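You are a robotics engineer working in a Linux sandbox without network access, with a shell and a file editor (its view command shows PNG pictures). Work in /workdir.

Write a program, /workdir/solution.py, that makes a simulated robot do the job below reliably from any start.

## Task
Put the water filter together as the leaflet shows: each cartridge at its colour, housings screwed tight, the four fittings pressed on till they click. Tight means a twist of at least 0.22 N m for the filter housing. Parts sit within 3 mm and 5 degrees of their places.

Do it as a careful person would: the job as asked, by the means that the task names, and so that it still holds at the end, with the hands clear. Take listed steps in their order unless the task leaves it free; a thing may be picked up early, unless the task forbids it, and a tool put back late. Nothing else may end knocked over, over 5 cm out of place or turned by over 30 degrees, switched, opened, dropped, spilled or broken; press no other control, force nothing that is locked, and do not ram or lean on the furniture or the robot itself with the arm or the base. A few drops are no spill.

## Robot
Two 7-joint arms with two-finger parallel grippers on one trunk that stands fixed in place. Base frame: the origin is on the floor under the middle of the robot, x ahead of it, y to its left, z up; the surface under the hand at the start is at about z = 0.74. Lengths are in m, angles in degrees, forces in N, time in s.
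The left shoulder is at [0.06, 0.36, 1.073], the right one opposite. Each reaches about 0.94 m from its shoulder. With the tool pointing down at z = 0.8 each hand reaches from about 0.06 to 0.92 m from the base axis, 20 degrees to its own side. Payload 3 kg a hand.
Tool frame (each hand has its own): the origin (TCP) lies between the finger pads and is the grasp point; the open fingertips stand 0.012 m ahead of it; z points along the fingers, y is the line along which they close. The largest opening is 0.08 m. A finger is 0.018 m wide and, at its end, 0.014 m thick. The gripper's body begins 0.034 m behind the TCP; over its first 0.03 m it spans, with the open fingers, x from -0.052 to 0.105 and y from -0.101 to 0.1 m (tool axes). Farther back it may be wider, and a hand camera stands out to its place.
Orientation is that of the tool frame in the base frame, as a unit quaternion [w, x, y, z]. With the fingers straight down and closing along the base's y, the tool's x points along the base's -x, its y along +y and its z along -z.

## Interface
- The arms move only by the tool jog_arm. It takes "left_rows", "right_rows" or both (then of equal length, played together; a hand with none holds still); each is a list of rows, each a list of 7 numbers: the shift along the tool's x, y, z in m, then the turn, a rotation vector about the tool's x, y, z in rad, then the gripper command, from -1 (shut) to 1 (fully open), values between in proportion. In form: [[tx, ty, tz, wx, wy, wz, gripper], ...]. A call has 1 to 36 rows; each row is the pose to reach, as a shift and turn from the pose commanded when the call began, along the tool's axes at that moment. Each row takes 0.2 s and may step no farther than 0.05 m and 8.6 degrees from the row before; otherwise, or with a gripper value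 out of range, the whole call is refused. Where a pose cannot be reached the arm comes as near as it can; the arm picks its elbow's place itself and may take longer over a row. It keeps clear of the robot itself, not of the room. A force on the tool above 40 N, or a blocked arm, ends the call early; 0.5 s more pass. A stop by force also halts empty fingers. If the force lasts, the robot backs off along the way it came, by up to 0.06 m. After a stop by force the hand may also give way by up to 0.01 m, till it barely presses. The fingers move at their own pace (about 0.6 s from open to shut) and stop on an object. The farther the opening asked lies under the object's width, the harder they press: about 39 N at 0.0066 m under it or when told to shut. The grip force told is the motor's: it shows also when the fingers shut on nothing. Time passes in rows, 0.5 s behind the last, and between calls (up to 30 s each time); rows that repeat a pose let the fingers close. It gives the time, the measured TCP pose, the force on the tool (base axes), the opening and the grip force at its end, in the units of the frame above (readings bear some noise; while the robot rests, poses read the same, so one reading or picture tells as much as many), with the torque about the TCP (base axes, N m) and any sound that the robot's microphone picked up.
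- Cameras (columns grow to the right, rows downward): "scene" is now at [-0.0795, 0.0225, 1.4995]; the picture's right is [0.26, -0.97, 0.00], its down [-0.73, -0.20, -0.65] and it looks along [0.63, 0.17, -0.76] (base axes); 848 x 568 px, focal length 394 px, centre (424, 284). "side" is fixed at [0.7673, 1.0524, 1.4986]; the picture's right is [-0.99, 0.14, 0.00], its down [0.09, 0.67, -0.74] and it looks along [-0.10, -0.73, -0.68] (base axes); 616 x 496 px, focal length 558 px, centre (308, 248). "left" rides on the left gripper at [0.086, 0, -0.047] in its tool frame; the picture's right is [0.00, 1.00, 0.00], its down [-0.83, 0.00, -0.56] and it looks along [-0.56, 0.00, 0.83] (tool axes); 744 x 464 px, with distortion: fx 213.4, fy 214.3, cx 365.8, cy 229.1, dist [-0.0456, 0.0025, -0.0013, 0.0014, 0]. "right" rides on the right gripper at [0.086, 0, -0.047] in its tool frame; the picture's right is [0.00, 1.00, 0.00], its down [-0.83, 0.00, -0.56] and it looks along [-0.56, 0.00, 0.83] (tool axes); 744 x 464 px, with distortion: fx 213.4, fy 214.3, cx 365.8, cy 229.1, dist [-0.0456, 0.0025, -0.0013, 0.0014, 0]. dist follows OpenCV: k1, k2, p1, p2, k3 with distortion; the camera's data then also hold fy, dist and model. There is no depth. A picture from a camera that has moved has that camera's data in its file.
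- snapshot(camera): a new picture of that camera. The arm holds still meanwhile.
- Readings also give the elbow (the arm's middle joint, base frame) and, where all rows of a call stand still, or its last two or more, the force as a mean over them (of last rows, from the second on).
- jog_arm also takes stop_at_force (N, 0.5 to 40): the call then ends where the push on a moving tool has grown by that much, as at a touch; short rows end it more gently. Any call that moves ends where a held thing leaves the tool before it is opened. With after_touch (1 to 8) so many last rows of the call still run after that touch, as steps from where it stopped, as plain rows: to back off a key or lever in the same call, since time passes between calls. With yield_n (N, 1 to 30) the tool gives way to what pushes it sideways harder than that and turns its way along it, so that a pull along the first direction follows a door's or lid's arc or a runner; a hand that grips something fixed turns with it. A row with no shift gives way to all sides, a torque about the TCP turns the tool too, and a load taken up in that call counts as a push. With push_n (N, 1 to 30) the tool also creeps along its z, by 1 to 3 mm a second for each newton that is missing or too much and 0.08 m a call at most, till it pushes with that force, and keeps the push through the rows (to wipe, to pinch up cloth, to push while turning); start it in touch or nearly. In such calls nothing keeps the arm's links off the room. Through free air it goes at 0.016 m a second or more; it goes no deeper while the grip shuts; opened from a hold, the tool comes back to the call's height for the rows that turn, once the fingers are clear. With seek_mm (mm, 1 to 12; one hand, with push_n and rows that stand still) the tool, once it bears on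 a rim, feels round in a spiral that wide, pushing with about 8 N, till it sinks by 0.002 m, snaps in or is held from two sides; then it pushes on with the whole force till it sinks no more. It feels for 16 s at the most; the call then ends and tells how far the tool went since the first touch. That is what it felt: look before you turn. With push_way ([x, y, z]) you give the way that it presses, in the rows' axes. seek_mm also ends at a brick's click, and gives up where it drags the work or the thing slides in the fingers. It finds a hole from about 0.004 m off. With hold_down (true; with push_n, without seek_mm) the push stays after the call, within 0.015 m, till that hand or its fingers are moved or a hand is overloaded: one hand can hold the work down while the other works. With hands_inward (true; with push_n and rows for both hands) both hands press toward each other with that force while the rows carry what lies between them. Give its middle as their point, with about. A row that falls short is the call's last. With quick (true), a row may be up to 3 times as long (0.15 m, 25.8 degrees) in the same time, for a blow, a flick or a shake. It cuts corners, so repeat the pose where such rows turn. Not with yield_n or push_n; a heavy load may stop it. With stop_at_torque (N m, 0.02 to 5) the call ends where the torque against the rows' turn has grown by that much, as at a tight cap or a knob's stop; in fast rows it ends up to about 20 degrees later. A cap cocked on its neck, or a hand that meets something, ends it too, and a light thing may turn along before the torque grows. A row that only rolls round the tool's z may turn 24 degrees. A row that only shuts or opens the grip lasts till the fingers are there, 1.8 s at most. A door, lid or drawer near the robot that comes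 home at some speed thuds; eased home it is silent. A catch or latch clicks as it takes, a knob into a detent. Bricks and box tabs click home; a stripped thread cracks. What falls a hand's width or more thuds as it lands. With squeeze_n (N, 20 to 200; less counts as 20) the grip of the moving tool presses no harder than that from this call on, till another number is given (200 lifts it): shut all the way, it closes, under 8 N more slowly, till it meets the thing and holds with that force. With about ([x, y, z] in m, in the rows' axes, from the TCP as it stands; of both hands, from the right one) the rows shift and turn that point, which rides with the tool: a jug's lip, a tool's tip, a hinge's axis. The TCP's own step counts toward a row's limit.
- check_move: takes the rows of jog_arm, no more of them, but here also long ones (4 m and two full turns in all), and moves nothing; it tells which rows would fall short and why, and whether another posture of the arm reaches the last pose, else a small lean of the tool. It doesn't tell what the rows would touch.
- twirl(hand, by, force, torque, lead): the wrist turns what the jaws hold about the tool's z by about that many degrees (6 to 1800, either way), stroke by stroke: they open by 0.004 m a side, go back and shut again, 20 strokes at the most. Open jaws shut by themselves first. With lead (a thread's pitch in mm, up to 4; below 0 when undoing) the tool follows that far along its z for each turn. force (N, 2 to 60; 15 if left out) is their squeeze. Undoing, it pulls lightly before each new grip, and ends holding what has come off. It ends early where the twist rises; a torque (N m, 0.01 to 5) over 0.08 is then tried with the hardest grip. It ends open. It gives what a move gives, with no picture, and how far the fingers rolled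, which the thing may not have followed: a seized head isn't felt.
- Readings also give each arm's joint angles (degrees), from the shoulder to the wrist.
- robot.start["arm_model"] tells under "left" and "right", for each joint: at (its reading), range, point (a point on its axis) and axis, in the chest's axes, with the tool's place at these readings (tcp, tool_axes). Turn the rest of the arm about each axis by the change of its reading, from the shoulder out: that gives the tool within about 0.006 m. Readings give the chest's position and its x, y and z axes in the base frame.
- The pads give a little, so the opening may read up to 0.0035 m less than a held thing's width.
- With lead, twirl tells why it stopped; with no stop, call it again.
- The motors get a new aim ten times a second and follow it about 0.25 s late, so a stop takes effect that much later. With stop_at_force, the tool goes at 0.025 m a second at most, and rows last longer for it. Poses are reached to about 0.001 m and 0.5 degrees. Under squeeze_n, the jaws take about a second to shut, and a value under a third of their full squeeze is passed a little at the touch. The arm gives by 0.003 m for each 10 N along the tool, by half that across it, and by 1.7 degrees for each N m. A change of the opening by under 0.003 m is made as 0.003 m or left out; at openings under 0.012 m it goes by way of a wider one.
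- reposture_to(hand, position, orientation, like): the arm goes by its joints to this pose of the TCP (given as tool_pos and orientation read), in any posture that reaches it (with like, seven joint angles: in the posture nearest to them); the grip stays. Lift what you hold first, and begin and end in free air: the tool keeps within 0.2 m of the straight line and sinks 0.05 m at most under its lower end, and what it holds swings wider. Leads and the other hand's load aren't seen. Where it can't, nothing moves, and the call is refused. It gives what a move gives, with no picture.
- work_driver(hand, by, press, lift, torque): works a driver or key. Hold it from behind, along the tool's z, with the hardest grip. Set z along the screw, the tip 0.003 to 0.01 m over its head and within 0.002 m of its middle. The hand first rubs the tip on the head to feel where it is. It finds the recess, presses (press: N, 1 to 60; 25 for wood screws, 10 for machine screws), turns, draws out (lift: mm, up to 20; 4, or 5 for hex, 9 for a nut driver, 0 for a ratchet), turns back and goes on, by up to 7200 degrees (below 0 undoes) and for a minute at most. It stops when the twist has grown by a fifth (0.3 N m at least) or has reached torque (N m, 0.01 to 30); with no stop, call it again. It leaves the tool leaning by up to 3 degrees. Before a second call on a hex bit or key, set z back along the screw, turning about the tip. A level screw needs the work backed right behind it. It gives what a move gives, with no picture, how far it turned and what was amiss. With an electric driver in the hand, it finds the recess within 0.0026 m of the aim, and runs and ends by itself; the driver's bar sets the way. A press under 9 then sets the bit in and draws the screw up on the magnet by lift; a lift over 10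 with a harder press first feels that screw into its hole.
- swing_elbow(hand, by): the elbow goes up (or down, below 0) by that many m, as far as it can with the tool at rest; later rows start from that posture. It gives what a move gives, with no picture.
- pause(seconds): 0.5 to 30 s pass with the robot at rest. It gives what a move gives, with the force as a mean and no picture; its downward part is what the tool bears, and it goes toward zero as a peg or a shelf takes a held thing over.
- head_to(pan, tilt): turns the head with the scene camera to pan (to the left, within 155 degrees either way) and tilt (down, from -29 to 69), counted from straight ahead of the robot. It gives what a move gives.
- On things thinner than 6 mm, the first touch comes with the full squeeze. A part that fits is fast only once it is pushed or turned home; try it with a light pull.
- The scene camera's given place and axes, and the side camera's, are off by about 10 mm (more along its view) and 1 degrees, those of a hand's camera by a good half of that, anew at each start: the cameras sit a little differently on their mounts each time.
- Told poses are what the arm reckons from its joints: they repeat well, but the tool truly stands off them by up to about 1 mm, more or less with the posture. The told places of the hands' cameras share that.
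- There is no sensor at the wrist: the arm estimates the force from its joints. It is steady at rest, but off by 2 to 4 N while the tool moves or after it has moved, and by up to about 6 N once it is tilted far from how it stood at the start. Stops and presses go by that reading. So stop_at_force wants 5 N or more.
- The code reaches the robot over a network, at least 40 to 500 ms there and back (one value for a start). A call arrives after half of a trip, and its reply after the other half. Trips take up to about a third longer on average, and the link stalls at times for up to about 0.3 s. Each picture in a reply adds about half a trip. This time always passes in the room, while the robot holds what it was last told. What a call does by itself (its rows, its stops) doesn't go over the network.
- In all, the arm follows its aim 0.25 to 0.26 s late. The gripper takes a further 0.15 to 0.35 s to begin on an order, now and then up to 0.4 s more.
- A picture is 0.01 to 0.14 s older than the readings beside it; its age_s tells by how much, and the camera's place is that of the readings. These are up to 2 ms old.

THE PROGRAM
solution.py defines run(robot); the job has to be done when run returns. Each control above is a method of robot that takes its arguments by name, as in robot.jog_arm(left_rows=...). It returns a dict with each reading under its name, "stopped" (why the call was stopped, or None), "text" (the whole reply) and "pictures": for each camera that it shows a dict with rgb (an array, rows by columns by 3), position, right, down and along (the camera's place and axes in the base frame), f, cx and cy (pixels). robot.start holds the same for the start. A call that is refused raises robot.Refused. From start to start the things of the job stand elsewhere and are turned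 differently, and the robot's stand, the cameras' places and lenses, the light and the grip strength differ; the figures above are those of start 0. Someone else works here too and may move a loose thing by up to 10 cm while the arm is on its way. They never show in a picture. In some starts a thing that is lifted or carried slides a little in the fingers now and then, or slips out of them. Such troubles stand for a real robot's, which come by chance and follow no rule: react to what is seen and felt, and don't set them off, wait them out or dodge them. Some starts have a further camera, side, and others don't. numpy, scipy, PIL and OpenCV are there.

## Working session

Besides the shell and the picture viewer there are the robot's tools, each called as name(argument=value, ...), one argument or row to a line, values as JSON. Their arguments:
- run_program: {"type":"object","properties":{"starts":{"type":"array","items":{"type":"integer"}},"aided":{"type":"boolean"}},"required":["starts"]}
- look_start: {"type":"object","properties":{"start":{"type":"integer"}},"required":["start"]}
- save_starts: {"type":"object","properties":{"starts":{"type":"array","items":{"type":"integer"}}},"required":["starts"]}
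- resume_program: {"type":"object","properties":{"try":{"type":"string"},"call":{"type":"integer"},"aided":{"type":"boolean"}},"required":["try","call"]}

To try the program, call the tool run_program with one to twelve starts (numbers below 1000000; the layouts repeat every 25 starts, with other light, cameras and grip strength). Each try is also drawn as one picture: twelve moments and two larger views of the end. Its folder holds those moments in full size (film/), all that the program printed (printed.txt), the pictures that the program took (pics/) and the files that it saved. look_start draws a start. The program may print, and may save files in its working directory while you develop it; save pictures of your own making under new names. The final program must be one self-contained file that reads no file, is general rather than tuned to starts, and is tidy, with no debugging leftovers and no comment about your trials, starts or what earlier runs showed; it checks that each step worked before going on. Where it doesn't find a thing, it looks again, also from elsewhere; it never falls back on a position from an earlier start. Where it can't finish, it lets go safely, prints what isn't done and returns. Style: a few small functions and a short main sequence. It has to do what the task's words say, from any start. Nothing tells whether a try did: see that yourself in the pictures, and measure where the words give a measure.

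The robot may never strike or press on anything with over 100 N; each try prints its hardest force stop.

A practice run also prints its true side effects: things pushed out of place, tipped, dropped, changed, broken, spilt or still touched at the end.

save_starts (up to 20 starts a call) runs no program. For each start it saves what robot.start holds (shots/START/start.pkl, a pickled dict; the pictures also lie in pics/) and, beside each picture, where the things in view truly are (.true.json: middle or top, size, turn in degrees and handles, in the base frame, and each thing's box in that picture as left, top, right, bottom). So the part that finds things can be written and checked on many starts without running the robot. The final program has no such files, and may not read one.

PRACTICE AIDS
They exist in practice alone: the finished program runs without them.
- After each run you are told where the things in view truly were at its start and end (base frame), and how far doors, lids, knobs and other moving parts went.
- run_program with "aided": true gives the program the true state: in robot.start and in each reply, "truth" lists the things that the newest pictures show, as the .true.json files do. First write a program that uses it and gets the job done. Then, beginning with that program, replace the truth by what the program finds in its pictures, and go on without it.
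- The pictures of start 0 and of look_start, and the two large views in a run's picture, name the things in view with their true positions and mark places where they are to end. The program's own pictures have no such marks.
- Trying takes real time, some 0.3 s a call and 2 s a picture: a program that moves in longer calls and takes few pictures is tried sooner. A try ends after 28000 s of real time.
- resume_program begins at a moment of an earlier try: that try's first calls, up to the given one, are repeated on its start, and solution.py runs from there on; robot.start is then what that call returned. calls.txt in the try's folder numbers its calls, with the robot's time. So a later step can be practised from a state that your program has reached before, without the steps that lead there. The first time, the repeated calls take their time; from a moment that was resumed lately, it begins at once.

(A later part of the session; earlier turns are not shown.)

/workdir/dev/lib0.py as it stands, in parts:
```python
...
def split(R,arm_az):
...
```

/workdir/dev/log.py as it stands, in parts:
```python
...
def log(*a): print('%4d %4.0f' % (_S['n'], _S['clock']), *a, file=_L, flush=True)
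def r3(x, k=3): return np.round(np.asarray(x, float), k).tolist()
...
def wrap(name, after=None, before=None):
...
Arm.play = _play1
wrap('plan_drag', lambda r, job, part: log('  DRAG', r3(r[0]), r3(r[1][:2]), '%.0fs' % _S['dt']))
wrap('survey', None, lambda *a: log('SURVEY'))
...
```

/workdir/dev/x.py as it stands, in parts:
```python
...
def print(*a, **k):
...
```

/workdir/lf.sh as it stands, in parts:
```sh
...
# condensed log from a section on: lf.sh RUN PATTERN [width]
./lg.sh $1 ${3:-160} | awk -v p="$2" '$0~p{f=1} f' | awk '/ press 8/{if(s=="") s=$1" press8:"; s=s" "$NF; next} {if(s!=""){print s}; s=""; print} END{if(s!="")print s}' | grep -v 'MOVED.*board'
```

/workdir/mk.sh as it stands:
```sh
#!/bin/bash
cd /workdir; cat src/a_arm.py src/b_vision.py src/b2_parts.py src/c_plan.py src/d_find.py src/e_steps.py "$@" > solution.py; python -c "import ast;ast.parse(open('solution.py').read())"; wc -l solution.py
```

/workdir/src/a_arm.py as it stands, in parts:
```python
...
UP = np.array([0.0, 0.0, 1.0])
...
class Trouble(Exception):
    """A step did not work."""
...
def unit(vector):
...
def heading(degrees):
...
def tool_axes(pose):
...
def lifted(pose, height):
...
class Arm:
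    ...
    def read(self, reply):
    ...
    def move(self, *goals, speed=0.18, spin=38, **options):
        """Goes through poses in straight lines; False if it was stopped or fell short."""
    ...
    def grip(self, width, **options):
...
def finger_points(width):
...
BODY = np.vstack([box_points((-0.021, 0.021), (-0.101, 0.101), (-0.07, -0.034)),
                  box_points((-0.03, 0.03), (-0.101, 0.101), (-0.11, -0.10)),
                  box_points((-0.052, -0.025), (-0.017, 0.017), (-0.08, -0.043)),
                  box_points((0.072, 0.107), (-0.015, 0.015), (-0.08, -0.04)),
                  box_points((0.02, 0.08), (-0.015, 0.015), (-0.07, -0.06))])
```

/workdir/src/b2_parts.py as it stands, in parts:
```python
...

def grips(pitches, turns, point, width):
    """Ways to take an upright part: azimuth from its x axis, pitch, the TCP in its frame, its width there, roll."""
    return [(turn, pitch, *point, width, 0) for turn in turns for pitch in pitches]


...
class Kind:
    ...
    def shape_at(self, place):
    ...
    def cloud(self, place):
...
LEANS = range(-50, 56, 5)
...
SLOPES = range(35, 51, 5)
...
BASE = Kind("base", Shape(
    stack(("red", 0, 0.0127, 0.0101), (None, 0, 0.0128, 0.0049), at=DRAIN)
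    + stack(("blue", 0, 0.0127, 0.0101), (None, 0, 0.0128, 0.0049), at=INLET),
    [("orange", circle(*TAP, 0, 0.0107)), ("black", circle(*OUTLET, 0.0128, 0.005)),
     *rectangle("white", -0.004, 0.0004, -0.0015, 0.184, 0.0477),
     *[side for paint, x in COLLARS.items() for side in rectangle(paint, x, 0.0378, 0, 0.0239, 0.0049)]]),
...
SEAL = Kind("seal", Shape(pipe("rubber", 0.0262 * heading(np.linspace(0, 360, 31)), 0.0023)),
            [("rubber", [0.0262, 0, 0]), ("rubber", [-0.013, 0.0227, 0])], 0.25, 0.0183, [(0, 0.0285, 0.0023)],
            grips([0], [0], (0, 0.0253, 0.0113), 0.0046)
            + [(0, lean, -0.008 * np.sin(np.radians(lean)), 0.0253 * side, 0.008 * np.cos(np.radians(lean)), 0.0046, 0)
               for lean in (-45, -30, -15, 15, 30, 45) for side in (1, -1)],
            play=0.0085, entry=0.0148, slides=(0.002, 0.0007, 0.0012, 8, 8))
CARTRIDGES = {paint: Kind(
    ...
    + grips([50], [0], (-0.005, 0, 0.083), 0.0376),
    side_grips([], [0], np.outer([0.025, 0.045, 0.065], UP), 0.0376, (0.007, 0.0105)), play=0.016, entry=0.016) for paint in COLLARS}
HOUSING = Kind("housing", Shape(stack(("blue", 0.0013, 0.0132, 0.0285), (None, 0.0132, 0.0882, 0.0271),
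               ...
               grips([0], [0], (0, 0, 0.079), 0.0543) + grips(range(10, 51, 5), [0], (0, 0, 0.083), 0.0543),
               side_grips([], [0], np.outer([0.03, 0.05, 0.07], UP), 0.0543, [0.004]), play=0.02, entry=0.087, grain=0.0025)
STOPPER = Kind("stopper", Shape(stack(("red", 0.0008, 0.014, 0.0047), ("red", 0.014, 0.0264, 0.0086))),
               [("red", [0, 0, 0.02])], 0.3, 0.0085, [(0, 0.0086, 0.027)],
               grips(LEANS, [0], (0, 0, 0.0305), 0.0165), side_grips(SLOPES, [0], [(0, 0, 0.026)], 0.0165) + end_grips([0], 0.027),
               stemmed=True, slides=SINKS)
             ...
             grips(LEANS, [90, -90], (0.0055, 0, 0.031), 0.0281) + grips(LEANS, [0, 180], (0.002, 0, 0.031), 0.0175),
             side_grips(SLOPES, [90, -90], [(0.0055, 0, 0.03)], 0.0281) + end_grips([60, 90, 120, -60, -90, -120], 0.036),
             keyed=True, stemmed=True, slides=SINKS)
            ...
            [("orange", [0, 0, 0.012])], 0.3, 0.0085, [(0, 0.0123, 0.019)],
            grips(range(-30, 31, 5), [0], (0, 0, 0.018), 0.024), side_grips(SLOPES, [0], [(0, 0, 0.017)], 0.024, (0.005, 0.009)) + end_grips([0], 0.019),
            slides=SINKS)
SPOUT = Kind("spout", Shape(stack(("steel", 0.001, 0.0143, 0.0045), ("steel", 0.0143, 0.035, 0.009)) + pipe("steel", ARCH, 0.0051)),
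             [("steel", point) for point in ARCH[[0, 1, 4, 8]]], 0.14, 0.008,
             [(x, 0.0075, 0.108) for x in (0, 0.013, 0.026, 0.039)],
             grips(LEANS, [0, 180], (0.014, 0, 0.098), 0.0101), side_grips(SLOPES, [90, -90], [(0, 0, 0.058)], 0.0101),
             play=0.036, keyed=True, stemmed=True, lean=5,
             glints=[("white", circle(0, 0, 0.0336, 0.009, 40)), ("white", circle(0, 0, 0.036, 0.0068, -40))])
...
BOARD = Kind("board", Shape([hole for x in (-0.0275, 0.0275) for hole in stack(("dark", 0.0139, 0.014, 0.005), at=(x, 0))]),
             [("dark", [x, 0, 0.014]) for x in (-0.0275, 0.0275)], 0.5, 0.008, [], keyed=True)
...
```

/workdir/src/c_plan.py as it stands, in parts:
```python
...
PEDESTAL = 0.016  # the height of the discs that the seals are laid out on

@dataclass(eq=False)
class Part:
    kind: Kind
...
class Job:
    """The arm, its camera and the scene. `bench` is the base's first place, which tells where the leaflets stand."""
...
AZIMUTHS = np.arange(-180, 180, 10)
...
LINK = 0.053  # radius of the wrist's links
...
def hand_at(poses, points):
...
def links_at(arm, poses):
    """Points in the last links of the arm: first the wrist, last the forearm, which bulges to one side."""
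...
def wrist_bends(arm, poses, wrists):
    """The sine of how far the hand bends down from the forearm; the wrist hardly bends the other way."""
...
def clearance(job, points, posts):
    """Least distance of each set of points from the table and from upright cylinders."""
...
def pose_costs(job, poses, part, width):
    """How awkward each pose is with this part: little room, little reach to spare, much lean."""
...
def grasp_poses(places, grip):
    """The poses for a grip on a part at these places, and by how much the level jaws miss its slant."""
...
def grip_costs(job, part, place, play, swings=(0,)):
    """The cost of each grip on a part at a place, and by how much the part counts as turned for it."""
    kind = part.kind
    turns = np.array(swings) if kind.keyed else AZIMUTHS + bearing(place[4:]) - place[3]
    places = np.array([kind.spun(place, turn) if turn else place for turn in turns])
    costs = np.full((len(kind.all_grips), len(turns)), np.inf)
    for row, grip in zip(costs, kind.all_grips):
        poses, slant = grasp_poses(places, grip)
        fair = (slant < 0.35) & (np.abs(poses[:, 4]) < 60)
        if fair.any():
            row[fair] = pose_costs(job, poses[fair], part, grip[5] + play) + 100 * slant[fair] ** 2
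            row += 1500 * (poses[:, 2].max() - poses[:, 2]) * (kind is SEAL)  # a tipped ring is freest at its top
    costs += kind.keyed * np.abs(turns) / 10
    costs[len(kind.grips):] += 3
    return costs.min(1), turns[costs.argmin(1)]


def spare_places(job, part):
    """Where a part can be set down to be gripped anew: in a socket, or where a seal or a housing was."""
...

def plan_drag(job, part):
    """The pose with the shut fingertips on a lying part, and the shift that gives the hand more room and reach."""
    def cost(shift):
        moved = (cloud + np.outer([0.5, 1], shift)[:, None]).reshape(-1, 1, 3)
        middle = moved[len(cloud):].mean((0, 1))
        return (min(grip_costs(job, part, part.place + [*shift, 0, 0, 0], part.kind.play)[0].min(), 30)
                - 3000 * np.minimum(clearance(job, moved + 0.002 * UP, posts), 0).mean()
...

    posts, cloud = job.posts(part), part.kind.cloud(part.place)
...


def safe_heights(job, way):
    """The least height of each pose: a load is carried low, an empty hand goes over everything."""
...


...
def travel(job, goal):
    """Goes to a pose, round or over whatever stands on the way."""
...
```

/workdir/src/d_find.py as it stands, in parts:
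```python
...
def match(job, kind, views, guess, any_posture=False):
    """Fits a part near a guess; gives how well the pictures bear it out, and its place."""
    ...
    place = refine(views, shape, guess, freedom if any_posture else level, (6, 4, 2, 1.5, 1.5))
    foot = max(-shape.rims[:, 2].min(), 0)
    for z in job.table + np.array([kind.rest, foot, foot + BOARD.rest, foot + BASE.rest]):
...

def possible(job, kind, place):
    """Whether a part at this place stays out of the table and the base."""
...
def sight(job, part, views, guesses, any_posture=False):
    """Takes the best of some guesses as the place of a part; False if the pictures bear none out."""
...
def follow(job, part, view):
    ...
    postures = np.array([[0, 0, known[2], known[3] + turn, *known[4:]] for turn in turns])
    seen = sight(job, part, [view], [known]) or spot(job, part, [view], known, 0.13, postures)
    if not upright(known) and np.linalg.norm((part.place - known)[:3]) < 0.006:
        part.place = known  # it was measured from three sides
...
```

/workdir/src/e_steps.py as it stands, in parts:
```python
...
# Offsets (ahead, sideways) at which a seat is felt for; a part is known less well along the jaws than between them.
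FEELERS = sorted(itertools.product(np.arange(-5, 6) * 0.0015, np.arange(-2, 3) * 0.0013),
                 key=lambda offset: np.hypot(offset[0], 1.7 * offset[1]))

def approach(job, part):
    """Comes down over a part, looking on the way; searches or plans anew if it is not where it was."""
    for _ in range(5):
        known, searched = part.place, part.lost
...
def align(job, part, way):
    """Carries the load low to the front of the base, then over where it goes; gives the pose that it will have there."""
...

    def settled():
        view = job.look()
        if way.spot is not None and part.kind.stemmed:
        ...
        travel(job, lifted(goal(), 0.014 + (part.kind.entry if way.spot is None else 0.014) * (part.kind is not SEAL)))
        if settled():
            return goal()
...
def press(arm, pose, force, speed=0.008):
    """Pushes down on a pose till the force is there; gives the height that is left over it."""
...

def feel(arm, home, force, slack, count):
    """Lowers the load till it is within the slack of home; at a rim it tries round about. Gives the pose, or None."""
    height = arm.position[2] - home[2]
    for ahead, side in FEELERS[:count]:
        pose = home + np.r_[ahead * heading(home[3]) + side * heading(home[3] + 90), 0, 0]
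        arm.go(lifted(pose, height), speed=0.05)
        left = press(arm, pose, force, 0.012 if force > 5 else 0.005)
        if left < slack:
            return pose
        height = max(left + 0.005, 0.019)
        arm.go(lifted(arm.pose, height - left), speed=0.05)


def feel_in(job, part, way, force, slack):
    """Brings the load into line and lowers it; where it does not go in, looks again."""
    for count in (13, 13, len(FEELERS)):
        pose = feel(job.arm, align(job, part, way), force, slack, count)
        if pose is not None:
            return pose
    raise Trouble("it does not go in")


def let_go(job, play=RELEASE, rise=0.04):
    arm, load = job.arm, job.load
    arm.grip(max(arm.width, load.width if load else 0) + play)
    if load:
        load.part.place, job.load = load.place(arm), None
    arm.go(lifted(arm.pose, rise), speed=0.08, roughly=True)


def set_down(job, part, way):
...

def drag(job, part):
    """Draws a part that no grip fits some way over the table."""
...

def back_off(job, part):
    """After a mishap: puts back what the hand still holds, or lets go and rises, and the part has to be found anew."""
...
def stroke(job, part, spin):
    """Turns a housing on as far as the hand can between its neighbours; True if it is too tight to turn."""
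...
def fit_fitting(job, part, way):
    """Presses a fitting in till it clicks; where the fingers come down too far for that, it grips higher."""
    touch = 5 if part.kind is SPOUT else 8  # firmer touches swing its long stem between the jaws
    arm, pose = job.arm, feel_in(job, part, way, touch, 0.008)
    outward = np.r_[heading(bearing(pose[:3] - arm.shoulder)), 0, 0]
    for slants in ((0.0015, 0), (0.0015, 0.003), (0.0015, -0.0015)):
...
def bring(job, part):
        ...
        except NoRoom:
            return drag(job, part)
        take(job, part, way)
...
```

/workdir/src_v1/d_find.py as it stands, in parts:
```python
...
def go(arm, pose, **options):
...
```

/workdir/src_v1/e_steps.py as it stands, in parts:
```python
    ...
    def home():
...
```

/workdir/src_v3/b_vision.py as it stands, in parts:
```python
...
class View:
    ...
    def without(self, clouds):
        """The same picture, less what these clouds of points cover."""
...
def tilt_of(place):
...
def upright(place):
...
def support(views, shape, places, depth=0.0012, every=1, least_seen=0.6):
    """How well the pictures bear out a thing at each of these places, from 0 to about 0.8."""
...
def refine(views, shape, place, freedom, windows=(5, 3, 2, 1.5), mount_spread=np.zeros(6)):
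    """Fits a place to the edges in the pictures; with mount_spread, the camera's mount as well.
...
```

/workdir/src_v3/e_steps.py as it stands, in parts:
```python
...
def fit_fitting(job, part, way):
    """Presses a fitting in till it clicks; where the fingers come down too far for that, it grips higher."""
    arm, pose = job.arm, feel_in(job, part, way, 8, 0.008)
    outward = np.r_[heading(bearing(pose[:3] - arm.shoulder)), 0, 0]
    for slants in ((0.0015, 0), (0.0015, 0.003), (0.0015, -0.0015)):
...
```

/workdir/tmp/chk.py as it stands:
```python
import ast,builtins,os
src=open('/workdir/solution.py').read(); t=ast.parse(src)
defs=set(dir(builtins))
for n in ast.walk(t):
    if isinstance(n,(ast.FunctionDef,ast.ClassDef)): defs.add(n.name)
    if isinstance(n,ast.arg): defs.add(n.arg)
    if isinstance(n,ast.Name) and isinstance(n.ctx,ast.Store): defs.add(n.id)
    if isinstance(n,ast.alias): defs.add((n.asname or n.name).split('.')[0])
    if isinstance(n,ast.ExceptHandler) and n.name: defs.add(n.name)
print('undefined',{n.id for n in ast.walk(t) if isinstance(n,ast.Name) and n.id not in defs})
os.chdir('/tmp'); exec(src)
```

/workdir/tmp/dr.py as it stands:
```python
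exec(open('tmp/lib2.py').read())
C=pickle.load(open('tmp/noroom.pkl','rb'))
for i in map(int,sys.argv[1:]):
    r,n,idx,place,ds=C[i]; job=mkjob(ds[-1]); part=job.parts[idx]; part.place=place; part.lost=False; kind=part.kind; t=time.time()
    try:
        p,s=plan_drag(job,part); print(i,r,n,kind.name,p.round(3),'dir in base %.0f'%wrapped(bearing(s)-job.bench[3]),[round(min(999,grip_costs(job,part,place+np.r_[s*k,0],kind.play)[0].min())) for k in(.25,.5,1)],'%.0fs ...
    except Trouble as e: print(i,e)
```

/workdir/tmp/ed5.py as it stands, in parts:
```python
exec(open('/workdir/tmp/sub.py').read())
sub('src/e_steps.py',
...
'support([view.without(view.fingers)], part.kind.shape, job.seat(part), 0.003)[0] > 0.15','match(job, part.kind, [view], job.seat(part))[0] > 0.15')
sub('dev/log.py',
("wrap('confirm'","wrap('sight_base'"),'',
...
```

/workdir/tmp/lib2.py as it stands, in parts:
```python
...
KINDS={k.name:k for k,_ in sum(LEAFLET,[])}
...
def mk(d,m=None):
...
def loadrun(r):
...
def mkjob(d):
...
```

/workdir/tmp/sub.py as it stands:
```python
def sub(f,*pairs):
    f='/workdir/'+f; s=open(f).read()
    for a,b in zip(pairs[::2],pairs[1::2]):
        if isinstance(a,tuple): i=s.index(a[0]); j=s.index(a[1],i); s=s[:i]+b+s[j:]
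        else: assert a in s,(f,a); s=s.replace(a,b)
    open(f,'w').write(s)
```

View /workdir/tmp/a.png

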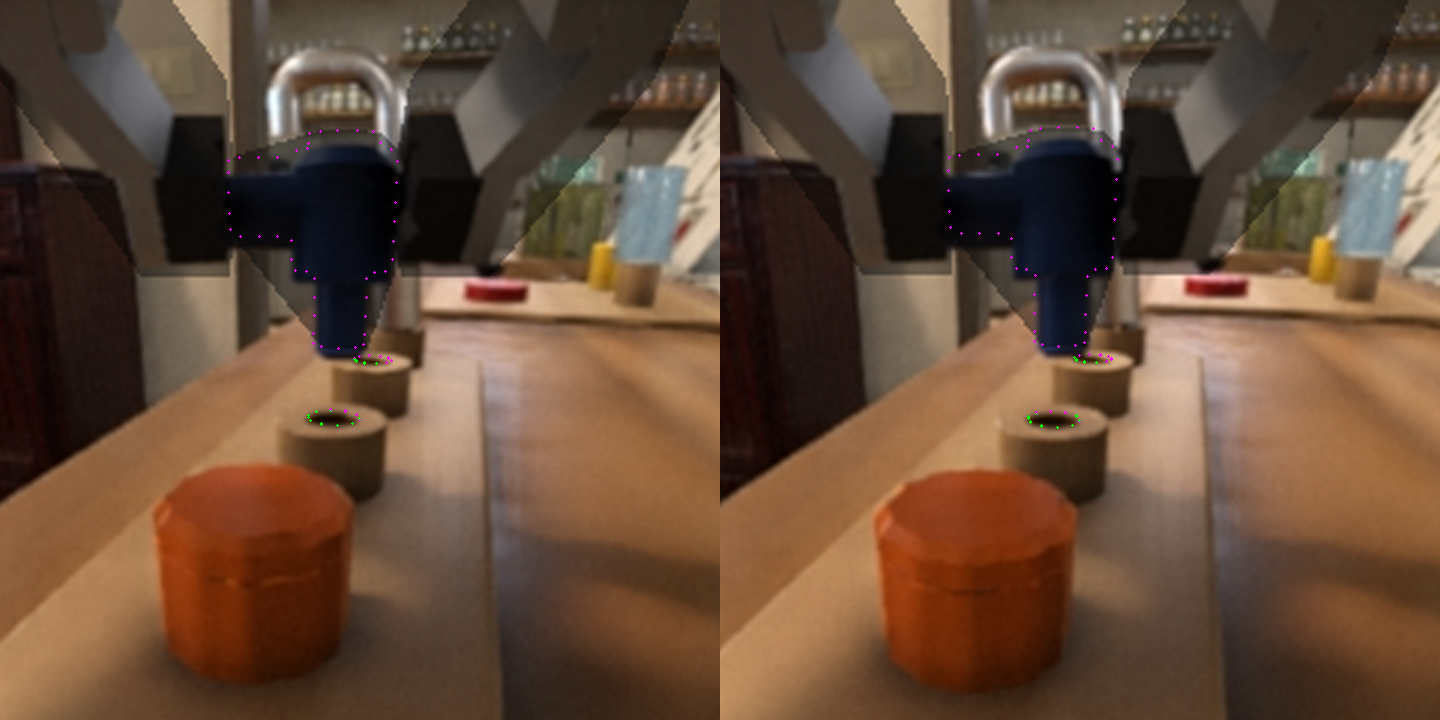

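```bash
cd /workdir; cat > tmp/sn.py <<'E'
exec(open('tmp/lib2.py').read())
import re
out=[]
for f in sorted(glob.glob('runs/03[89]*/log.txt')+glob.glob('runs/04*/log.txt')):
    L=open(f).read().splitlines(); D=None
    for a,b in zip(L,L[1:]):
        m=re.match(r' *(\d+) +\d+ +sight (.*) ok \[(.*?)\] \[.*,.*,.*\] err (\[.*\]).* tilt (\d+)',a)
        if m and ' found ' in b:
            D=D or loadrun(f.split('/')[1]); n=int(m[1]); ns=[k for k in sorted(D) if k<=n][-3:]
            out.append((f.split('/')[1],n,m[2],np.array(m[3].split(),float),eval(m[4]),int(m[5]),[D[k] for k in ns]))
print(len(out)); seen={}; keep=[]
for o in out:
    key=(o[0],o[2],tuple(np.round(o[3][:2]*200)))
    if key not in seen: seen[key]=1; keep.append(o)
pickle.dump(keep,open('tmp/insp.pkl','wb')); print(len(keep))
E
python tmp/sn.py; cat > tmp/sn2.py <<'E'
exec(open('tmp/lib2.py').read())
for r,n,name,place,err,tilt,ds in sorted(pickle.load(open('tmp/insp.pkl','rb')),key=lambda o:(o[2].split()[-1],o[5])):
    kind=KINDS[name]; job=mkjob(ds[-1]); views=[mk(d) for d in ds]; views=[v.without(v.fingers) for v in views]; shape=kind.shape_at(place)
    freedom=np.array([.004,.004,.004,8*kind.keyed,8,8]); p=refine(views,shape,place,freedom,(3,2,1.5,1.5)); t=tilt_of(p); g=90*round(t/90)
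    if abs(t-g)>20: continue
    q=np.r_[p[:4],p[4:]*g/(t+1e-9)]; q[:3]+=kind.cloud(p).mean(0)-kind.cloud(q).mean(0)
    lows=.74+np.array([0,.008,.016,.034])-kind.cloud(q)[:,2].min(); dz=lows[np.abs(lows).argmin()]; q[2]+=dz
    q=refine(views,shape,q,freedom*[1,1,0,1,0,0],(2,1.5)); s=[np.mean([support([v],shape,x)[0] for v in views]) for x in(p,q)]
    print(name.split()[-1][:5],'T%d e%.0f dz%.1f L%d %.2f %+.2f |'%(tilt,t,dz*1000,np.abs(lows).argmin(),s[0],s[1]-s[0]),end=' ')
E
python tmp/sn2.py
```

```text
290
171
cartr T0 e1 dz-5.8 L3 0.46 -0.33 | cartr T0 e0 dz-0.7 L3 0.41 -0.03 | cartr T0 e0 dz-0.7 L0 0.66 -0.03 | cartr T0 e1 dz-5.7 L3 0.46 -0.28 | cartr T0 e0 dz-0.8 L0 0.73 -0.02 | cartr T0 e0 dz-0.6 L0 0.68 -0.01 | cartr T3 e3 dz-11.0 L3 0.61 -0.48 | cartr T88 e92 dz0.1 L1 0.66 -0.05 | cartr T90 e90 dz0.3 L0 0.60 -0.01 | cartr T90 e102 dz2.1 L1 0.24 -0.11 | cartr T90 e103 dz1.0 L1 0.28 -0.14 | cartr T90 e99 dz3.8 L1 0.23 -0.09 | cartr T90 e103 dz1.8 L1 0.27 -0.14 | cartr T90 e90 dz-0.4 L0 0.54 -0.00 | cartr T90 e91 dz1.1 L0 0.49 +0.00 | cartr T90 e89 dz0.5 L0 0.52 -0.01 | elbow T0 e1 dz1.0 L1 0.45 -0.04 | elbow T0 e3 dz1.4 L1 0.48 -0.07 | elbow T0 e2 dz0.5 L1 0.38 -0.01 | elbow T0 e1 dz0.2 L1 0.45 -0.00 | elbow T90 e7 dz1.5 L3 0.15 -0.01 | elbow T90 e75 dz2.0 L2 0.20 -0.00 | elbow T90 e8 dz-1.5 L0 0.24 -0.02 | elbow T90 e14 dz-3.7 L0 0.22 -0.03 | elbow T90 e6 dz3.0 L1 0.22 +0.02 | elbow T90 e74 dz3.3 L3 0.19 -0.03 | elbow T90 e85 dz-3.3 L2 0.21 -0.04 | elbow T90 e86 dz1.0 L1 0.36 -0.06 | elbow T90 e86 dz1.0 L1 0.30 -0.06 | elbow T90 e107 dz1.5 L0 0.29 -0.05 | elbow T90 e84 dz-0.2 L0 0.45 -0.02 | elbow T90 e91 dz0.9 L0 0.32 -0.00 | elbow T90 e86 dz0.4 L1 0.40 -0.02 | elbow T90 e85 dz0.7 L1 0.42 -0.03 | elbow T90 e96 dz0.3 L0 0.34 -0.02 | elbow T90 e94 dz0.7 L0 0.39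 -0.01 | elbow T90 e94 dz0.9 L0 0.36 -0.03 | elbow T90 e95 dz1.0 L0 0.36 -0.01 | housi T0 e0 dz-5.4 L3 0.29 -0.16 | housi T0 e0 dz-15.6 L3 0.27 -0.26 | housi T0 e0 dz-0.3 L0 0.29 +0.02 | housi T0 e0 dz-1.4 L0 0.33 +0.03 | housi T0 e71 dz-14.8 L3 0.18 -0.16 | housi T0 e72 dz-11.6 L3 0.14 -0.11 | housi T0 e88 dz-18.0 L3 0.13 -0.11 | housi T0 e86 dz-11.9 L3 0.17 -0.13 | housi T0 e73 dz-11.3 L3 0.13 -0.10 | housi T0 e101 dz-21.0 L3 0.13 -0.09 | housi T0 e88 dz-10.8 L3 0.12 -0.07 | housi T0 e74 dz-15.5 L3 0.17 -0.15 | housi T0 e97 dz-19.4 L3 0.12 -0.07 | housi T0 e103 dz-18.0 L3 0.14 -0.08 | housi T0 e103 dz-25.2 L3 0.11 -0.08 | housi T0 e88 dz-14.4 L3 0.13 -0.07 | housi T0 e88 dz-20.5 L3 0.14 -0.11 | housi T0 e74 dz-13.4 L3 0.14 -0.12 | housi T0 e72 dz-15.3 L3 0.17 -0.15 | housi T0 e71 dz-11.7 L3 0.16 -0.14 | housi T0 e87 dz-19.8 L3 0.16 -0.13 | housi T0 e86 dz-12.4 L3 0.16 -0.14 | housi T0 e104 dz-20.8 L3 0.13 -0.07 | housi T0 e0 dz-1.0 L0 0.29 +0.02 | housi T0 e0 dz-1.2 L0 0.31 +0.05 | housi T91 e89 dz1.2 L0 0.42 -0.02 | housi T91 e91 dz1.4 L0 0.41 -0.08 | housi T109 e109 dz0.1 L1 0.33 -0.24 | housi T109 e93 dz6.6 L3 0.11 -0.05 | knob T0 e1 dz0.6 L0 0.55 -0.00 | knob T0 e84 dz3.4 L3 0.39 -0.12 | knob T0 e2 dz0.4 L0 0.58 +0.01 | knob T0 e81 dz-0.9 L2 0.46 +0.08 | knob T0 e3 dz-2.3 L1 0.47 -0.02 | knob T0 e2 dz1.2 L0 0.55 -0.01 | knob T0 e109 dz5.2 L3 0.31 -0.10 | knob T0 e92 dz1.5 L3 0.29 -0.04 | knob T0 e94 dz0.4 L3 0.30 -0.03 | knob T0 e97 dz6.1 L3 0.38 -0.17 | knob T0 e2 dz0.6 L0 0.54 +0.03 | knob T0 e98 dz4.3 L3 0.34 -0.07 | knob T0 e1 dz-0.2 L0 0.51 +0.02 | knob T88 e91 dz2.4 L3 0.33 -0.09 | knob T88 e90 dz0.1 L3 0.36 +0.01 | knob T90 e85 dz-1.9 L0 0.45 -0.06 | knob T90 e95 dz-2.6 L0 0.42 -0.03 | seal T0 e0 dz-1.1 L2 0.65 -0.01 | seal T1 e1 dz-11.2 L3 0.65 -0.68 | seal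 T1 e2 dz-11.1 L3 0.63 -0.67 | seal T1 e2 dz-10.8 L3 0.65 -0.69 | seal T1 e1 dz-11.0 L3 0.56 -0.59 | seal T1 e3 dz0.3 L2 0.74 -0.00 | seal T1 e2 dz-11.3 L3 0.69 -0.74 | seal T4 e4 dz-10.7 L3 0.69 -0.70 | seal T4 e5 dz-11.5 L3 0.75 -0.77 | seal T4 e4 dz-12.4 L3 0.75 -0.77 | seal T4 e4 dz-12.0 L3 0.76 -0.80 | seal T5 e5 dz-11.5 L3 0.71 -0.76 | seal T5 e5 dz-11.7 L3 0.75 -0.77 | seal T5 e5 dz-11.6 L3 0.73 -0.76 | seal T5 e5 dz-11.4 L3 0.75 -0.77 | seal T10 e11 dz2.4 L1 0.58 -0.24 | seal T13 e12 dz1.5 L1 0.65 -0.31 | seal T15 e14 dz1.9 L2 0.65 -0.32 | seal T20 e19 dz-0.8 L1 0.60 -0.39 | seal T162 e19 dz-0.5 L1 0.64 -0.38 | seal T171 e11 dz3.2 L1 0.55 -0.15 | spout T5 e3 dz-1.1 L0 0.19 -0.04 | spout T5 e1 dz1.0 L0 0.15 -0.01 | spout T5 e2 dz-0.0 L0 0.15 +0.00 | spout T5 e3 dz2.6 L1 0.18 -0.00 | spout T5 e1 dz-2.2 L0 0.11 +0.01 | spout T5 e3 dz-3.0 L3 0.16 -0.04 | spout T5 e5 dz-2.8 L0 0.20 -0.06 | spout T5 e78 dz8.2 L3 0.17 -0.09 | spout T5 e97 dz-2.2 L0 0.20 -0.01 | spout T5 e9 dz3.3 L2 0.10 -0.04 | spout T5 e7 dz-0.6 L0 0.14 -0.08 | spout T6 e83 dz0.8 L2 0.37 +0.00 | spout T6 e84 dz3.2 L2 0.38 -0.03 | spout T6 e78 dz1.2 L2 0.37 -0.08 | spout T6 e78 dz-1.0 L2 0.39 -0.09 | spout T6 e85 dz2.8 L1 0.36 -0.04 | spout T6 e86 dz-4.3 L2 0.40 -0.07 | spout T6 e81 dz-5.1 L2 0.39 -0.13 | spout T6 e90 dz-0.9 L1 0.40 +0.00 | spout T6 e1 dz-2.0 L0 0.11 -0.02 | spout T6 e3 dz2.4 L2 0.15 -0.02 | spout T6 e5 dz0.8 L0 0.21 -0.04 | spout T6 e3 dz1.6 L0 0.20 -0.02 | spout T90 e88 dz3.3 L1 0.48 -0.09 | spout T90 e88 dz3.4 L1 0.46 -0.07 | spout T90 e87 dz3.6 L1 0.47 -0.11 | spout T94 e105 dz0.1 L0 0.24 +0.03 | spout T94 e86 dz2.8 L2 0.22 -0.04 | spout T94 e4 dz1.3 L2 0.17 -0.06 | spout T94 e85 dz-0.8 L1 0.20 -0.03 | spout T94 e2 dz3.2 L2 0.12 -0.02 | spout T94 e94 dz1.3 L0 0.29 -0.02 | spout T94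 e92 dz3.1 L0 0.19 -0.00 | spout T98 e87 dz-3.9 L1 0.20 -0.04 | spout T98 e1 dz-1.5 L2 0.13 -0.04 | spout T98 e103 dz-0.2 L2 0.17 -0.08 | spout T98 e2 dz-2.3 L2 0.23 -0.01 | spout T98 e85 dz2.6 L1 0.20 +0.01 | spout T98 e80 dz-6.5 L2 0.20 -0.08 | spout T98 e6 dz-3.7 L0 0.12 -0.00 | spout T98 e107 dz2.6 L2 0.21 -0.11 | spout T98 e71 dz-4.6 L2 0.22 -0.05 | spout T98 e5 dz0.8 L1 0.21 -0.04 | spout T98 e103 dz0.7 L2 0.18 -0.07 | spout T98 e90 dz-8.0 L2 0.19 -0.15 | spout T100 e96 dz6.4 L0 0.29 -0.03 | stopp T0 e4 dz1.0 L3 0.52 -0.07 | stopp T0 e5 dz0.3 L3 0.53 -0.02 | stopp T0 e6 dz-0.5 L3 0.54 +0.03 | stopp T0 e4 dz1.9 L1 0.62 -0.04 | stopp T0 e6 dz1.1 L1 0.61 -0.04 | stopp T0 e7 dz1.3 L1 0.61 -0.06 | stopp T72 e75 dz-0.4 L0 0.59 -0.05 | stopp T72 e72 dz-1.0 L0 0.58 -0.02 | stopp T90 e88 dz1.0 L0 0.65 -0.01 | stopp T90 e92 dz0.3 L0 0.64 -0.00 | stopp T90 e89 dz-2.0 L2 0.47 -0.02 | 
```

```bash
cd /workdir; cat > tmp/e1.py <<'E'
exec(open('tmp/sub.py').read())
sub('src/b2_parts.py',
 ('def grips(pitches','@dataclass(eq=False)\nclass Kind'),
'''def grips(pitches, turns, point, width, roll=0, cost=0):
    """Ways to take a part: azimuth from its x axis, pitch, the TCP in its frame, its width there, roll, cost."""
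    return [(turn, pitch, *point, width, roll, cost) for turn in turns for pitch in pitches]


def side_grips(slopes, turns, heights, width, shy=0.008, offset=0):
    """Ways to take a lying part, shy of its axis so that the fingertips clear the table or, at need, a board."""
    ways, steep = [], np.array([70, 90, 110])
    for turn, height in itertools.product(turns, heights):
        deep, shallow = [offset, 0, height] - np.outer([shy, shy + 0.004], heading(turn))
        ways += grips(slopes, [turn], deep, width, cost=3)
        for point, cost in ((deep, 3), (shallow, 6)):
            ways += grips(steep, [turn], point, width, cost=cost) + grips(-steep, [turn + 180], point, width, cost=cost)
    return ways


def end_grips(turns, length):
    """Ways to take a short lying part by its two ends."""
    return [way for turn in turns for roll in (90, -90)
            for way in grips([90], [turn], length / 2 * UP - 0.008 * heading(turn), length, roll, 6)]


''',
 ('''            + [(0, lean, -0.008 * np.sin''', '''            play=0.0085'''),
'''            + [way for lean in (-45, -30, -15, 15, 30, 45) for side in (0.0253, -0.0253)
               for way in grips([lean], [0], 0.008 * heading(90 + lean)[[0, 2, 1]] + [0, side, 0], 0.0046)],
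''',
 "side_grips([], [0], np.outer([0.025, 0.045, 0.065], UP), 0.0376, (0.007, 0.0105))", "side_grips([], [0], [0.025, 0.045, 0.065], 0.0376, 0.007)",
 "side_grips([], [0], np.outer([0.03, 0.05, 0.07], UP), 0.0543, [0.004])", "side_grips([], [0], [0.03, 0.05, 0.07], 0.0543, 0.004)",
 "side_grips(SLOPES, [0], [(0, 0, 0.026)], 0.0165)", "side_grips(SLOPES, [0], [0.026], 0.0165)",
 "side_grips(SLOPES, [90, -90], [(0.0055, 0, 0.03)], 0.0281)", "side_grips(SLOPES, [90, -90], [0.03], 0.0281, offset=0.0055)",
 "side_grips(SLOPES, [0], [(0, 0, 0.017)], 0.024, (0.005, 0.009))", "side_grips(SLOPES, [0], [0.017], 0.024, 0.005)",
 "side_grips(SLOPES, [90, -90], [(0, 0, 0.058)], 0.0101)", "side_grips(SLOPES, [90, -90], [0.058], 0.0101)")
sub('src/c_plan.py',
 "+ 100 * slant[fair] ** 2\n", "+ 100 * slant[fair] ** 2 + grip[7]\n",
 "    costs[len(kind.grips):] += 3\n", "",
 ('def plan_drag(job, part):', 'def safe_heights(job, way):'),
'''def shift_cost(job, part, shift):
    """How awkward it is to shift a lying part: things in its way, little room or reach there, the table's edge."""
    posts, cloud = job.posts(part), part.kind.cloud(part.place)
    moved, middle = (cloud + np.outer([0.5, 1], shift)[:, None]).reshape(-1, 1, 3), cloud.mean(0) + shift
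    return (min(grip_costs(job, part, part.place + [*shift, 0, 0, 0], part.kind.play)[0].min(), 30)
            - 3000 * np.minimum(clearance(job, moved + 0.002 * UP, posts), 0).mean()
            - 500 * clearance(job, moved * [1, 1, 0] + (job.table + 0.03) * UP, posts).mean()
            + 400 * max(np.linalg.norm((middle - job.arm.shoulder)[:2]) - 0.7, 0)
            + 400 * max((middle - job.bench[:3]) @ heading(job.bench[3] + 90) - 0.15, 0))


def plan_nudge(job, part):
    """The first and last pose of the shut fingertips, which push a lying part from behind or draw it by its top."""
    cloud, strokes = part.kind.cloud(part.place), []
    crest, floor = cloud[cloud[:, 2] > cloud[:, 2].max() - 0.002].mean(0), cloud[:, 2].min()
    hands = np.array([[0, 0, 0, azimuth, pitch] for azimuth in AZIMUTHS for pitch in LEANS[::2]], float)
    hands[:, :3] -= 0.012 * tool_axes(hands)[:, :, 2]
    for way in heading(AZIMUTHS[::3]):
        behind = np.r_[(crest - way * (((crest - cloud) @ way).max() + 0.016))[:2], floor + 0.006]
        cost, shift = shift_cost(job, part, 0.035 * way), np.r_[0.042 * way, 0, 0]
        on_top = 30 if floor > job.table + 0.004 else 4  # a board would come along
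        for tip, extra in ((behind, 0), (crest - 0.005 * way - 0.002 * UP, on_top)):
            poses = hands + [*tip, 0, 0]
            costs = sum(pose_costs(job, ends, part, 0) for ends in (poses, poses + shift)) / 2 + np.abs(poses[:, 4]) / 8
            strokes.append((cost + extra + costs.min(), poses[costs.argmin()], shift))
    cost, pose, shift = min(strokes, key=lambda stroke: stroke[0])
    if np.isinf(cost):
        raise Trouble("the fingertips find no room")
    return pose, pose + shift


''')
sub('src/d_find.py',
 ('    foot = max(-shape.rims', 'def possible(job'),
'''    if not any_posture:
        return max(support([view], shape, place)[0] for view in views) * possible(job, kind, place), place
    flat = settled(job, kind, place)
    places = [place] + ([] if flat is None else [refine(views, shape, flat, level, (2, 1.5))])
    scores = np.median([support([view], shape, places) for view in views], 0)
    best = -1 if scores[-1] > scores[0] - 0.075 else 0
    return scores[best] * possible(job, kind, places[best]), places[best]


def settled(job, kind, place):
    """The place at which a part stands or lies flat on a surface, if it nearly does."""
    tilt = 90 * round(tilt_of(place) / 90)
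    flat = np.r_[place[:4], tilt * unit(place[4:])]
    flat[:3] += kind.cloud(place).mean(0) - kind.cloud(flat).mean(0)
    gap = min(kind.cloud(flat)[:, 2].min() - job.table - np.array([0, BOARD.rest, PEDESTAL, BASE.rest]), key=abs)
    if abs(gap) < 0.004 and abs(tilt - tilt_of(place)) < (3 if kind is SEAL else 10):
        return flat - [0, 0, gap, 0, 0, 0]


''',
 "    seen = sight(job, part, [view], [known]) or spot(job, part, [view], known, 0.13, postures)\n",
 "    seen = sight(job, part, [view], [known]) or (not part.touched and spot(job, part, [view], known, 0.13, postures))\n")
sub('src/e_steps.py',
 ('def feel(arm, home', 'def let_go(job'),
'''def feel(arm, home, force, slack, count):
    """Lowers the load till it is within the slack of home; gives the pose, or None.

    At a rim it feels round about, lightly so that nothing creeps in the jaws, and closer where the rim gives way.
    """
    height, lefts, middle = arm.position[2] - home[2], {}, np.zeros(2)
    while len(lefts) < count + 8 * middle.any():
        spot = min(sorted(FEELERS - set(lefts), reverse=True), key=lambda spot: np.hypot(*(spot - middle) * [1, 1.7]))
        pose = home + np.r_[spot @ heading(home[3] + np.array([0, 90])), 0, 0]
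        arm.go(lifted(pose, height), speed=0.05)
        left = press(arm, pose, 5, 0.005) if lefts else None
        if not lefts or left < np.median(list(lefts.values())) - 0.0004:
            left = press(arm, pose, force, 0.012)
            if left < slack:
                return pose
            middle = np.array(spot) if left < min(lefts.values(), default=0) else middle
        lefts[spot], height = left, max(left + 0.005, 0.019)
        arm.go(lifted(arm.pose, height - left), speed=0.05)


def feel_in(job, part, way, force, slack):
    """Brings the load into line and lowers it; where it does not go in, looks again."""
    for count in (13, 21, 45):
        pose = feel(job.arm, align(job, part, way), force, slack, count)
        if pose is not None:
            return pose
    raise Trouble("it does not go in")


''',
 ('FEELERS = sorted(', '\n\ndef approach'), "FEELERS = set(itertools.product(np.arange(-5, 6) * 0.0015, np.arange(-2, 3) * 0.0013))\n",
 ('def drag(job, part):', 'def back_off(job'),
'''def nudge(job, part):
    """Shifts a part that no grip fits towards more room."""
    arm, (start, end) = job.arm, plan_nudge(job, part)
    arm.grip(0)
    travel(job, lifted(start, 0.045))
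    arm.move(start, speed=0.015, stop_at_force=6)
    depth = arm.position[2] - start[2] - 0.002 * bool(arm.stopped)
    arm.move(lifted(start, depth), lifted(end, depth), speed=0.02, stop_at_force=20)
    arm.go(lifted(arm.pose, 0.03), speed=0.02, roughly=True)
    part.place, part.lost = part.place + [*(end - start) / 2, 0], True


''',
 "return drag(job, part)", "return nudge(job, part)",
 '''    touch = 5 if part.kind is SPOUT else 8  # firmer touches swing its long stem between the jaws
    arm, pose = job.arm, feel_in(job, part, way, touch, 0.008)
''', '''    arm, pose = job.arm, feel_in(job, part, way, 8, 0.008)
''', "feel_in(job, part, way, touch, 0.008)", "feel_in(job, part, way, 8, 0.008)",
 "    def settled():", "    def in_line():", "        settled()\n", "        in_line()\n", "        if settled():", "        if in_line():")
sub('dev/log.py', "wrap('plan_drag', lambda r, job, part: log('  DRAG', r3(r[0]), r3(r[1][:2]),", "wrap('plan_nudge', lambda r, job, part: log('  NUDGE', r3(r[0]), r3((r[1] - r[0])[:2]),")
sub('lf.sh', "/ press 8/{if(s==\"\") s=$1\" press8:\"; s=s\" \"$NF; next}", "/ press [85] /{if(s==\"\") s=$1\" touch:\"; s=s\" \"($4==8?\"*\":\"\")$NF; next}")
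sub('tmp/dr.py', "p,s=plan_drag(job,part);", "p,s=plan_nudge(job,part); s=s-p;")
E
python tmp/e1.py; ./mk.sh dev/log.py; python tmp/chk.py; python tmp/dr.py 2 17 18 19 20 21 22 23; python tmp/nr2.py 17 20 21 | cut -c1-200
```

```text
1634 solution.py
undefined set()
2 038_start26 699 black cartridge [  0.684   0.399   0.787 -10.      0.   ] dir in base 131 [999, 999, 9] 15s
17 038_start37 304 black cartridge [  0.618   0.394   0.787 -40.      0.   ] dir in base 43 [14, 14, 9] 16s
18 038_start37 816 elbow [   0.783    0.603    0.77  -120.     -50.   ] dir in base 163 [999, 999, 12] 10s
19 038_start40 696 stopper [  0.755   0.443   0.758 -80.      0.   ] dir in base 136 [13, 8, 5] 15s
20 038_start42 770 elbow [ 0.72   0.57   0.765 40.     0.   ] dir in base -132 [12, 11, 12] 11s
21 044_start64 533 elbow [  0.706   0.509   0.769 -30.      0.   ] dir in base 166 [14, 10, 8] 15s
22 044_start69 560 stopper [  0.746   0.456   0.77  -80.      0.   ] dir in base 106 [999, 12, 11] 16s
23 044_start72 676 spout [  0.807   0.673   0.77  -50.     20.   ] dir in base -157 [999, 999, 9] 7s
17 black cartridge pick {(0.0, 90.0, -0.011): 15, (180.0, -90.0, -0.011): 15} seat pitches [np.float64(50.0), np.float64(50.0)] spots 39
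   PLAN [180.     -90.      -0.011    0.       0.025    0.0376   0.       6.    ] [50.  2.] [  0.5592   0.3588   0.7748  90.     -90.       0.    ] 11s
20 elbow pick {(90.0, 90.0, 0.005): 21} seat pitches [np.float64(25.0), np.float64(30.0)] spots 180
   PLAN [90.     90.      0.0055 -0.012   0.03    0.0281  0.      6.    ] [-20. -24.] [  0.5717   0.3555   0.7649   0.     -90.       0.    ] 29s
21 elbow pick {(-90.0, 70.0, 0.005): 20, (-90.0, 90.0, 0.005): 18, (90.0, -70.0, 0.005): 20, (90.0, -90.0, 0.005): 16} seat pitches [np.float64(20.0), np.float64(25.0)] spots 180
      [-90.      50.       0.0055] [ 87. -33.] body,link,finger,spare [-1. 51. -5. 99.] roll 120
      [-90.      50.       0.0055] [ 87. -33.] body,link,finger,spare [  7.  58.  -3. 103.] roll 120
      [-90.      90.       0.0055] [87.  7.] body,link,finger,spare [  4.  44.  -3. 151.] roll 120
      [-90.      90.       0.0055] [87.  7.] body,link,finger,spare [  4.  46.   1. 153.] roll 120
      [-60.     90.     -0.004] [ -1. -21.] body,link,finger,spare [ 5. 37. -6. 68.] roll 32
      [-60.     90.     -0.004] [-181.   21.] body,link,finger,spare [ 5. 37. -6. 68.] roll -148
      [-90.  90.  -0.] [-1. 10.] body,link,finger,spare [  6.  58.  -5. 173.] roll 32
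      [-90.  90.  -0.] [-181.  -10.] body,link,finger,spare [  6.  58.  -5. 173.] roll -148
      [-120.      90.       0.004] [-1. 40.] body,link,finger,spare [-23.  69.  -8. 221.] roll 32
      [-120.      90.       0.004] [-181.  -40.] body,link,finger,spare [ 11.  69.  -8. 221.] roll -148
```

```bash
cd /workdir; cat > tmp/nr4.py <<'E'
exec(open('tmp/lib2.py').read())
C=pickle.load(open('tmp/noroom.pkl','rb'))
r,n,idx,place,ds=C[int(sys.argv[1])]; job=mkjob(ds[-1]); part=job.parts[idx]; part.place=place; part.lost=False; kind=part.kind; G=kind.all_grips
pick=grip_costs(job,part,place,kind.play)[0]; sp=spare_places(job,part); P=np.array([grip_costs(job,part,s,kind.play)[0] for s in sp]); up=np.array([upright(s) for s in sp])
print('holder grips',{tuple(g[:2].tolist()):round(c) for g,c in zip(G,P[up].min(0)) if c<999 and abs(g[1])>=35})
hg=np.isfinite(P[up].min(0))
for s,p in zip(sp,P):
    if not upright(s) and np.isfinite(p[hg]).any(): print(s.round(2),'from pick',(p+pick).min().round(),{tuple(g[:2].tolist()):round(c) for g,c in zip(G[hg],p[hg]) if c<999})
s=np.array([.3938,.0757,.7488,300,45,-77.94])
for g in G[hg]:
    poses,slant=grasp_poses(s[None],g)
    if slant<.35 and abs(poses[0,4])<60:
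        posts=job.posts(part); L=links_at(job.arm,poses); print(g[:5],poses[0,3:].round(),(1000*np.c_[clearance(job,hand_at(poses,BODY),posts),clearance(job,L,posts)-LINK,clearance(job,hand_at(poses,finger_points(g[5]+kind.play)),posts)]).round(),wrist_bends(job.arm,poses,L[:,0]))
E
python tmp/nr4.py 21 | cut -c1-250 | head -40
```

```text
holder grips {(90.0, -50.0): 15, (90.0, -45.0): 6, (90.0, -40.0): 4, (90.0, -35.0): 2, (90.0, 35.0): 9, (-90.0, -50.0): 16, (-90.0, -45.0): 5, (-90.0, -40.0): 4, (-90.0, -35.0): 4, (-90.0, 35.0): 9, (0.0, -50.0): 16, (0.0, -45.0): 5, (0.0, -40.0): 4,
[  0.61   0.36   0.76 180.   -90.     0.  ] from pick inf {(-90.0, 35.0): 11}
[  0.61   0.36   0.76   0.   -90.     0.  ] from pick inf {(90.0, 35.0): 12}
[ 90.     -50.       0.0055   0.       0.031 ] [30. 40.] [[-29.  63.  -6.]] [0.1954]
[ 90.     -45.       0.0055   0.       0.031 ] [30. 45.] [[-39.  55.  -6.]] [0.1954]
[ 90.     -40.       0.0055   0.       0.031 ] [30. 50.] [[-47.  46.  -6.]] [0.1988]
[ 90.     -35.       0.0055   0.       0.031 ] [30. 55.] [[-56.  36.  -5.]] [0.2047]
[ 90.     -30.       0.0055   0.       0.031 ] [30. 60.] [[-64.  26.  -5.]] [0.2125]
[-90.      30.       0.0055   0.       0.031 ] [-150.  -60.] [[-15.  26.  -5.]] [0.2125]
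[-90.      35.       0.0055   0.       0.031 ] [-150.  -55.] [[-9. 36. -5.]] [0.2047]
[-90.      35.       0.0055   0.008    0.03  ] [-150.  -55.] [[-1. 44.  3.]] [0.2104]
```

```bash
cd /workdir; cat > tmp/e1.py <<'E'
exec(open('tmp/sub.py').read())
sub('src/b2_parts.py',
 ('    ways, steep = [], np.array', '    return ways'),
'''    ways, steep = [], np.array([70, 90, 110])
    for turn, height, (extra, cost) in itertools.product(turns, heights, [(0, 3), (0.004, 6)]):
        point = [offset, 0, height] - (shy + extra) * heading(turn)
        ways += grips([*slopes, *steep], [turn], point, width, cost=cost) + grips(-steep, [turn + 180], point, width, cost=cost)
''')
E
python tmp/e1.py; python tmp/nr2.py 1 3 4 10 11 13 16 21 | grep -v "^      " | cut -c1-200 | sed 's/np.float64//g'
```

```text
1 green cartridge pick {(180.0, -90.0, -0.007): 29, (180.0, -110.0, -0.007): 4, (180.0, -90.0, -0.011): 26, (180.0, -110.0, -0.011): 7} seat pitches [(50.0), (50.0)] spots 39
   PLAN [ 0.     50.     -0.005   0.      0.083   0.0376  0.      0.    ] [-43.   4.] None 11s
3 housing pick {(0.0, 70.0, -0.008): 11, (180.0, -70.0, -0.008): 11, (0.0, 70.0, -0.004): 9, (0.0, 90.0, -0.004): 10, (0.0, 110.0, -0.004): 37, (180.0, -70.0, -0.004): 9, (180.0, -90.0, -0.004): 10, (
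   PLAN [ 0.     70.     -0.004   0.      0.07    0.0543  0.      3.    ] [44. -1.] [  0.3426   0.1669   0.7685 270.      90.      -0.    ] 13s
4 housing pick {(180.0, -70.0, -0.004): 38, (180.0, -90.0, -0.004): 3, (180.0, -110.0, -0.004): 4, (180.0, -70.0, -0.008): 40, (180.0, -90.0, -0.008): 6, (180.0, -110.0, -0.008): 7} seat pitches [np.f
   PLAN [180.     -90.      -0.004    0.       0.03     0.0543   0.       3.    ] [-43.  -1.] [  0.4389   0.2888   0.7685 240.      77.9423 -45.    ] 14s
10 yellow cartridge pick {(180.0, -70.0, -0.011): 8, (180.0, -90.0, -0.011): 11, (180.0, -110.0, -0.011): 9, (180.0, -70.0, -0.007): 9, (180.0, -90.0, -0.007): 13, (180.0, -110.0, -0.007): 7} seat pit
   PLAN [ 180.     -110.       -0.007     0.        0.065     0.0376    0.        3.    ] [-41. -20.] [  0.5378   0.3362   0.7748  60.     -77.9423  45.    ] 12s
11 green cartridge pick {(180.0, -70.0, -0.007): 17, (180.0, -90.0, -0.007): 4, (180.0, -110.0, -0.007): 7, (180.0, -70.0, -0.011): 19, (180.0, -90.0, -0.011): 7, (180.0, -110.0, -0.011): 8} seat pitc
   PLAN [180.     -90.      -0.007    0.       0.025    0.0376   0.       3.    ] [-39.  -2.] [  0.5602   0.3302   0.7748  90.     -90.       0.    ] 11s
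13 knob pick {(180.0, -70.0, -0.005): 12, (180.0, -70.0, -0.009): 15} seat pitches [(40.0), (45.0)] spots 78
   PLAN [180.    -70.     -0.005   0.      0.017   0.024   0.      3.   ] [-44.  13.] [  0.6112   0.4211   0.768   90.     -90.       0.    ] 10s
16 spout pick {(90.0, -90.0, -0.0): 13, (90.0, -110.0, -0.0): 7} seat pitches [(45.0), (50.0)] spots 143
   PLAN [  90.     -110.       -0.        0.008     0.058     0.0101    0.        3.    ] [-93.  -4.] [  0.4206   0.1172   0.7488 330.      77.9423 -45.    ] 13s
21 elbow pick {(-90.0, 40.0, 0.005): 21, (-90.0, 70.0, 0.005): 20, (-90.0, 90.0, 0.005): 18, (90.0, -70.0, 0.005): 20, (90.0, -90.0, 0.005): 16} seat pitches [(20.0), (25.0)] spots
   PLAN [-90.      40.       0.0055   0.012    0.03     0.0281   0.       6.    ] [ 87. -43.] [  0.6104   0.3588   0.7648 180.     -90.       0.    ] 31s
```

```bash
cd /workdir; cat > dev/x.py <<'E'
GO_ON = True; SEED = 2
DROP = {'seal': .08, 'cartridge': .17, 'housing': .15, 'stopper': .45, 'elbow': .45, 'knob': .45, 'spout': .45}
_print = print
def print(*a, **k):
    if 'file' in k or not (isinstance(a[0], str) and ': ' in a[0]): _print(*a, **k)
class Enough(Exception): pass
_inst2 = install; _look3 = Job.look
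def install(job, part):
    _S['t0'] = _S['clock']
    try: _inst2(job, part)
    except Enough:
        log('GIVEN UP time'); print(part.kind.name, 'took too long'); _S['t0'] = _S['clock']; back_off(job, part)
def _look4(job):
    if _S['clock'] - _S.get('t0', 0) > 750: raise Enough()
    return _look3(job)
Job.look = _look4
E
./mk.sh dev/log.py dev/drop.py dev/x.py; python tmp/chk.py
```

```text
1672 solution.py
undefined set()
```

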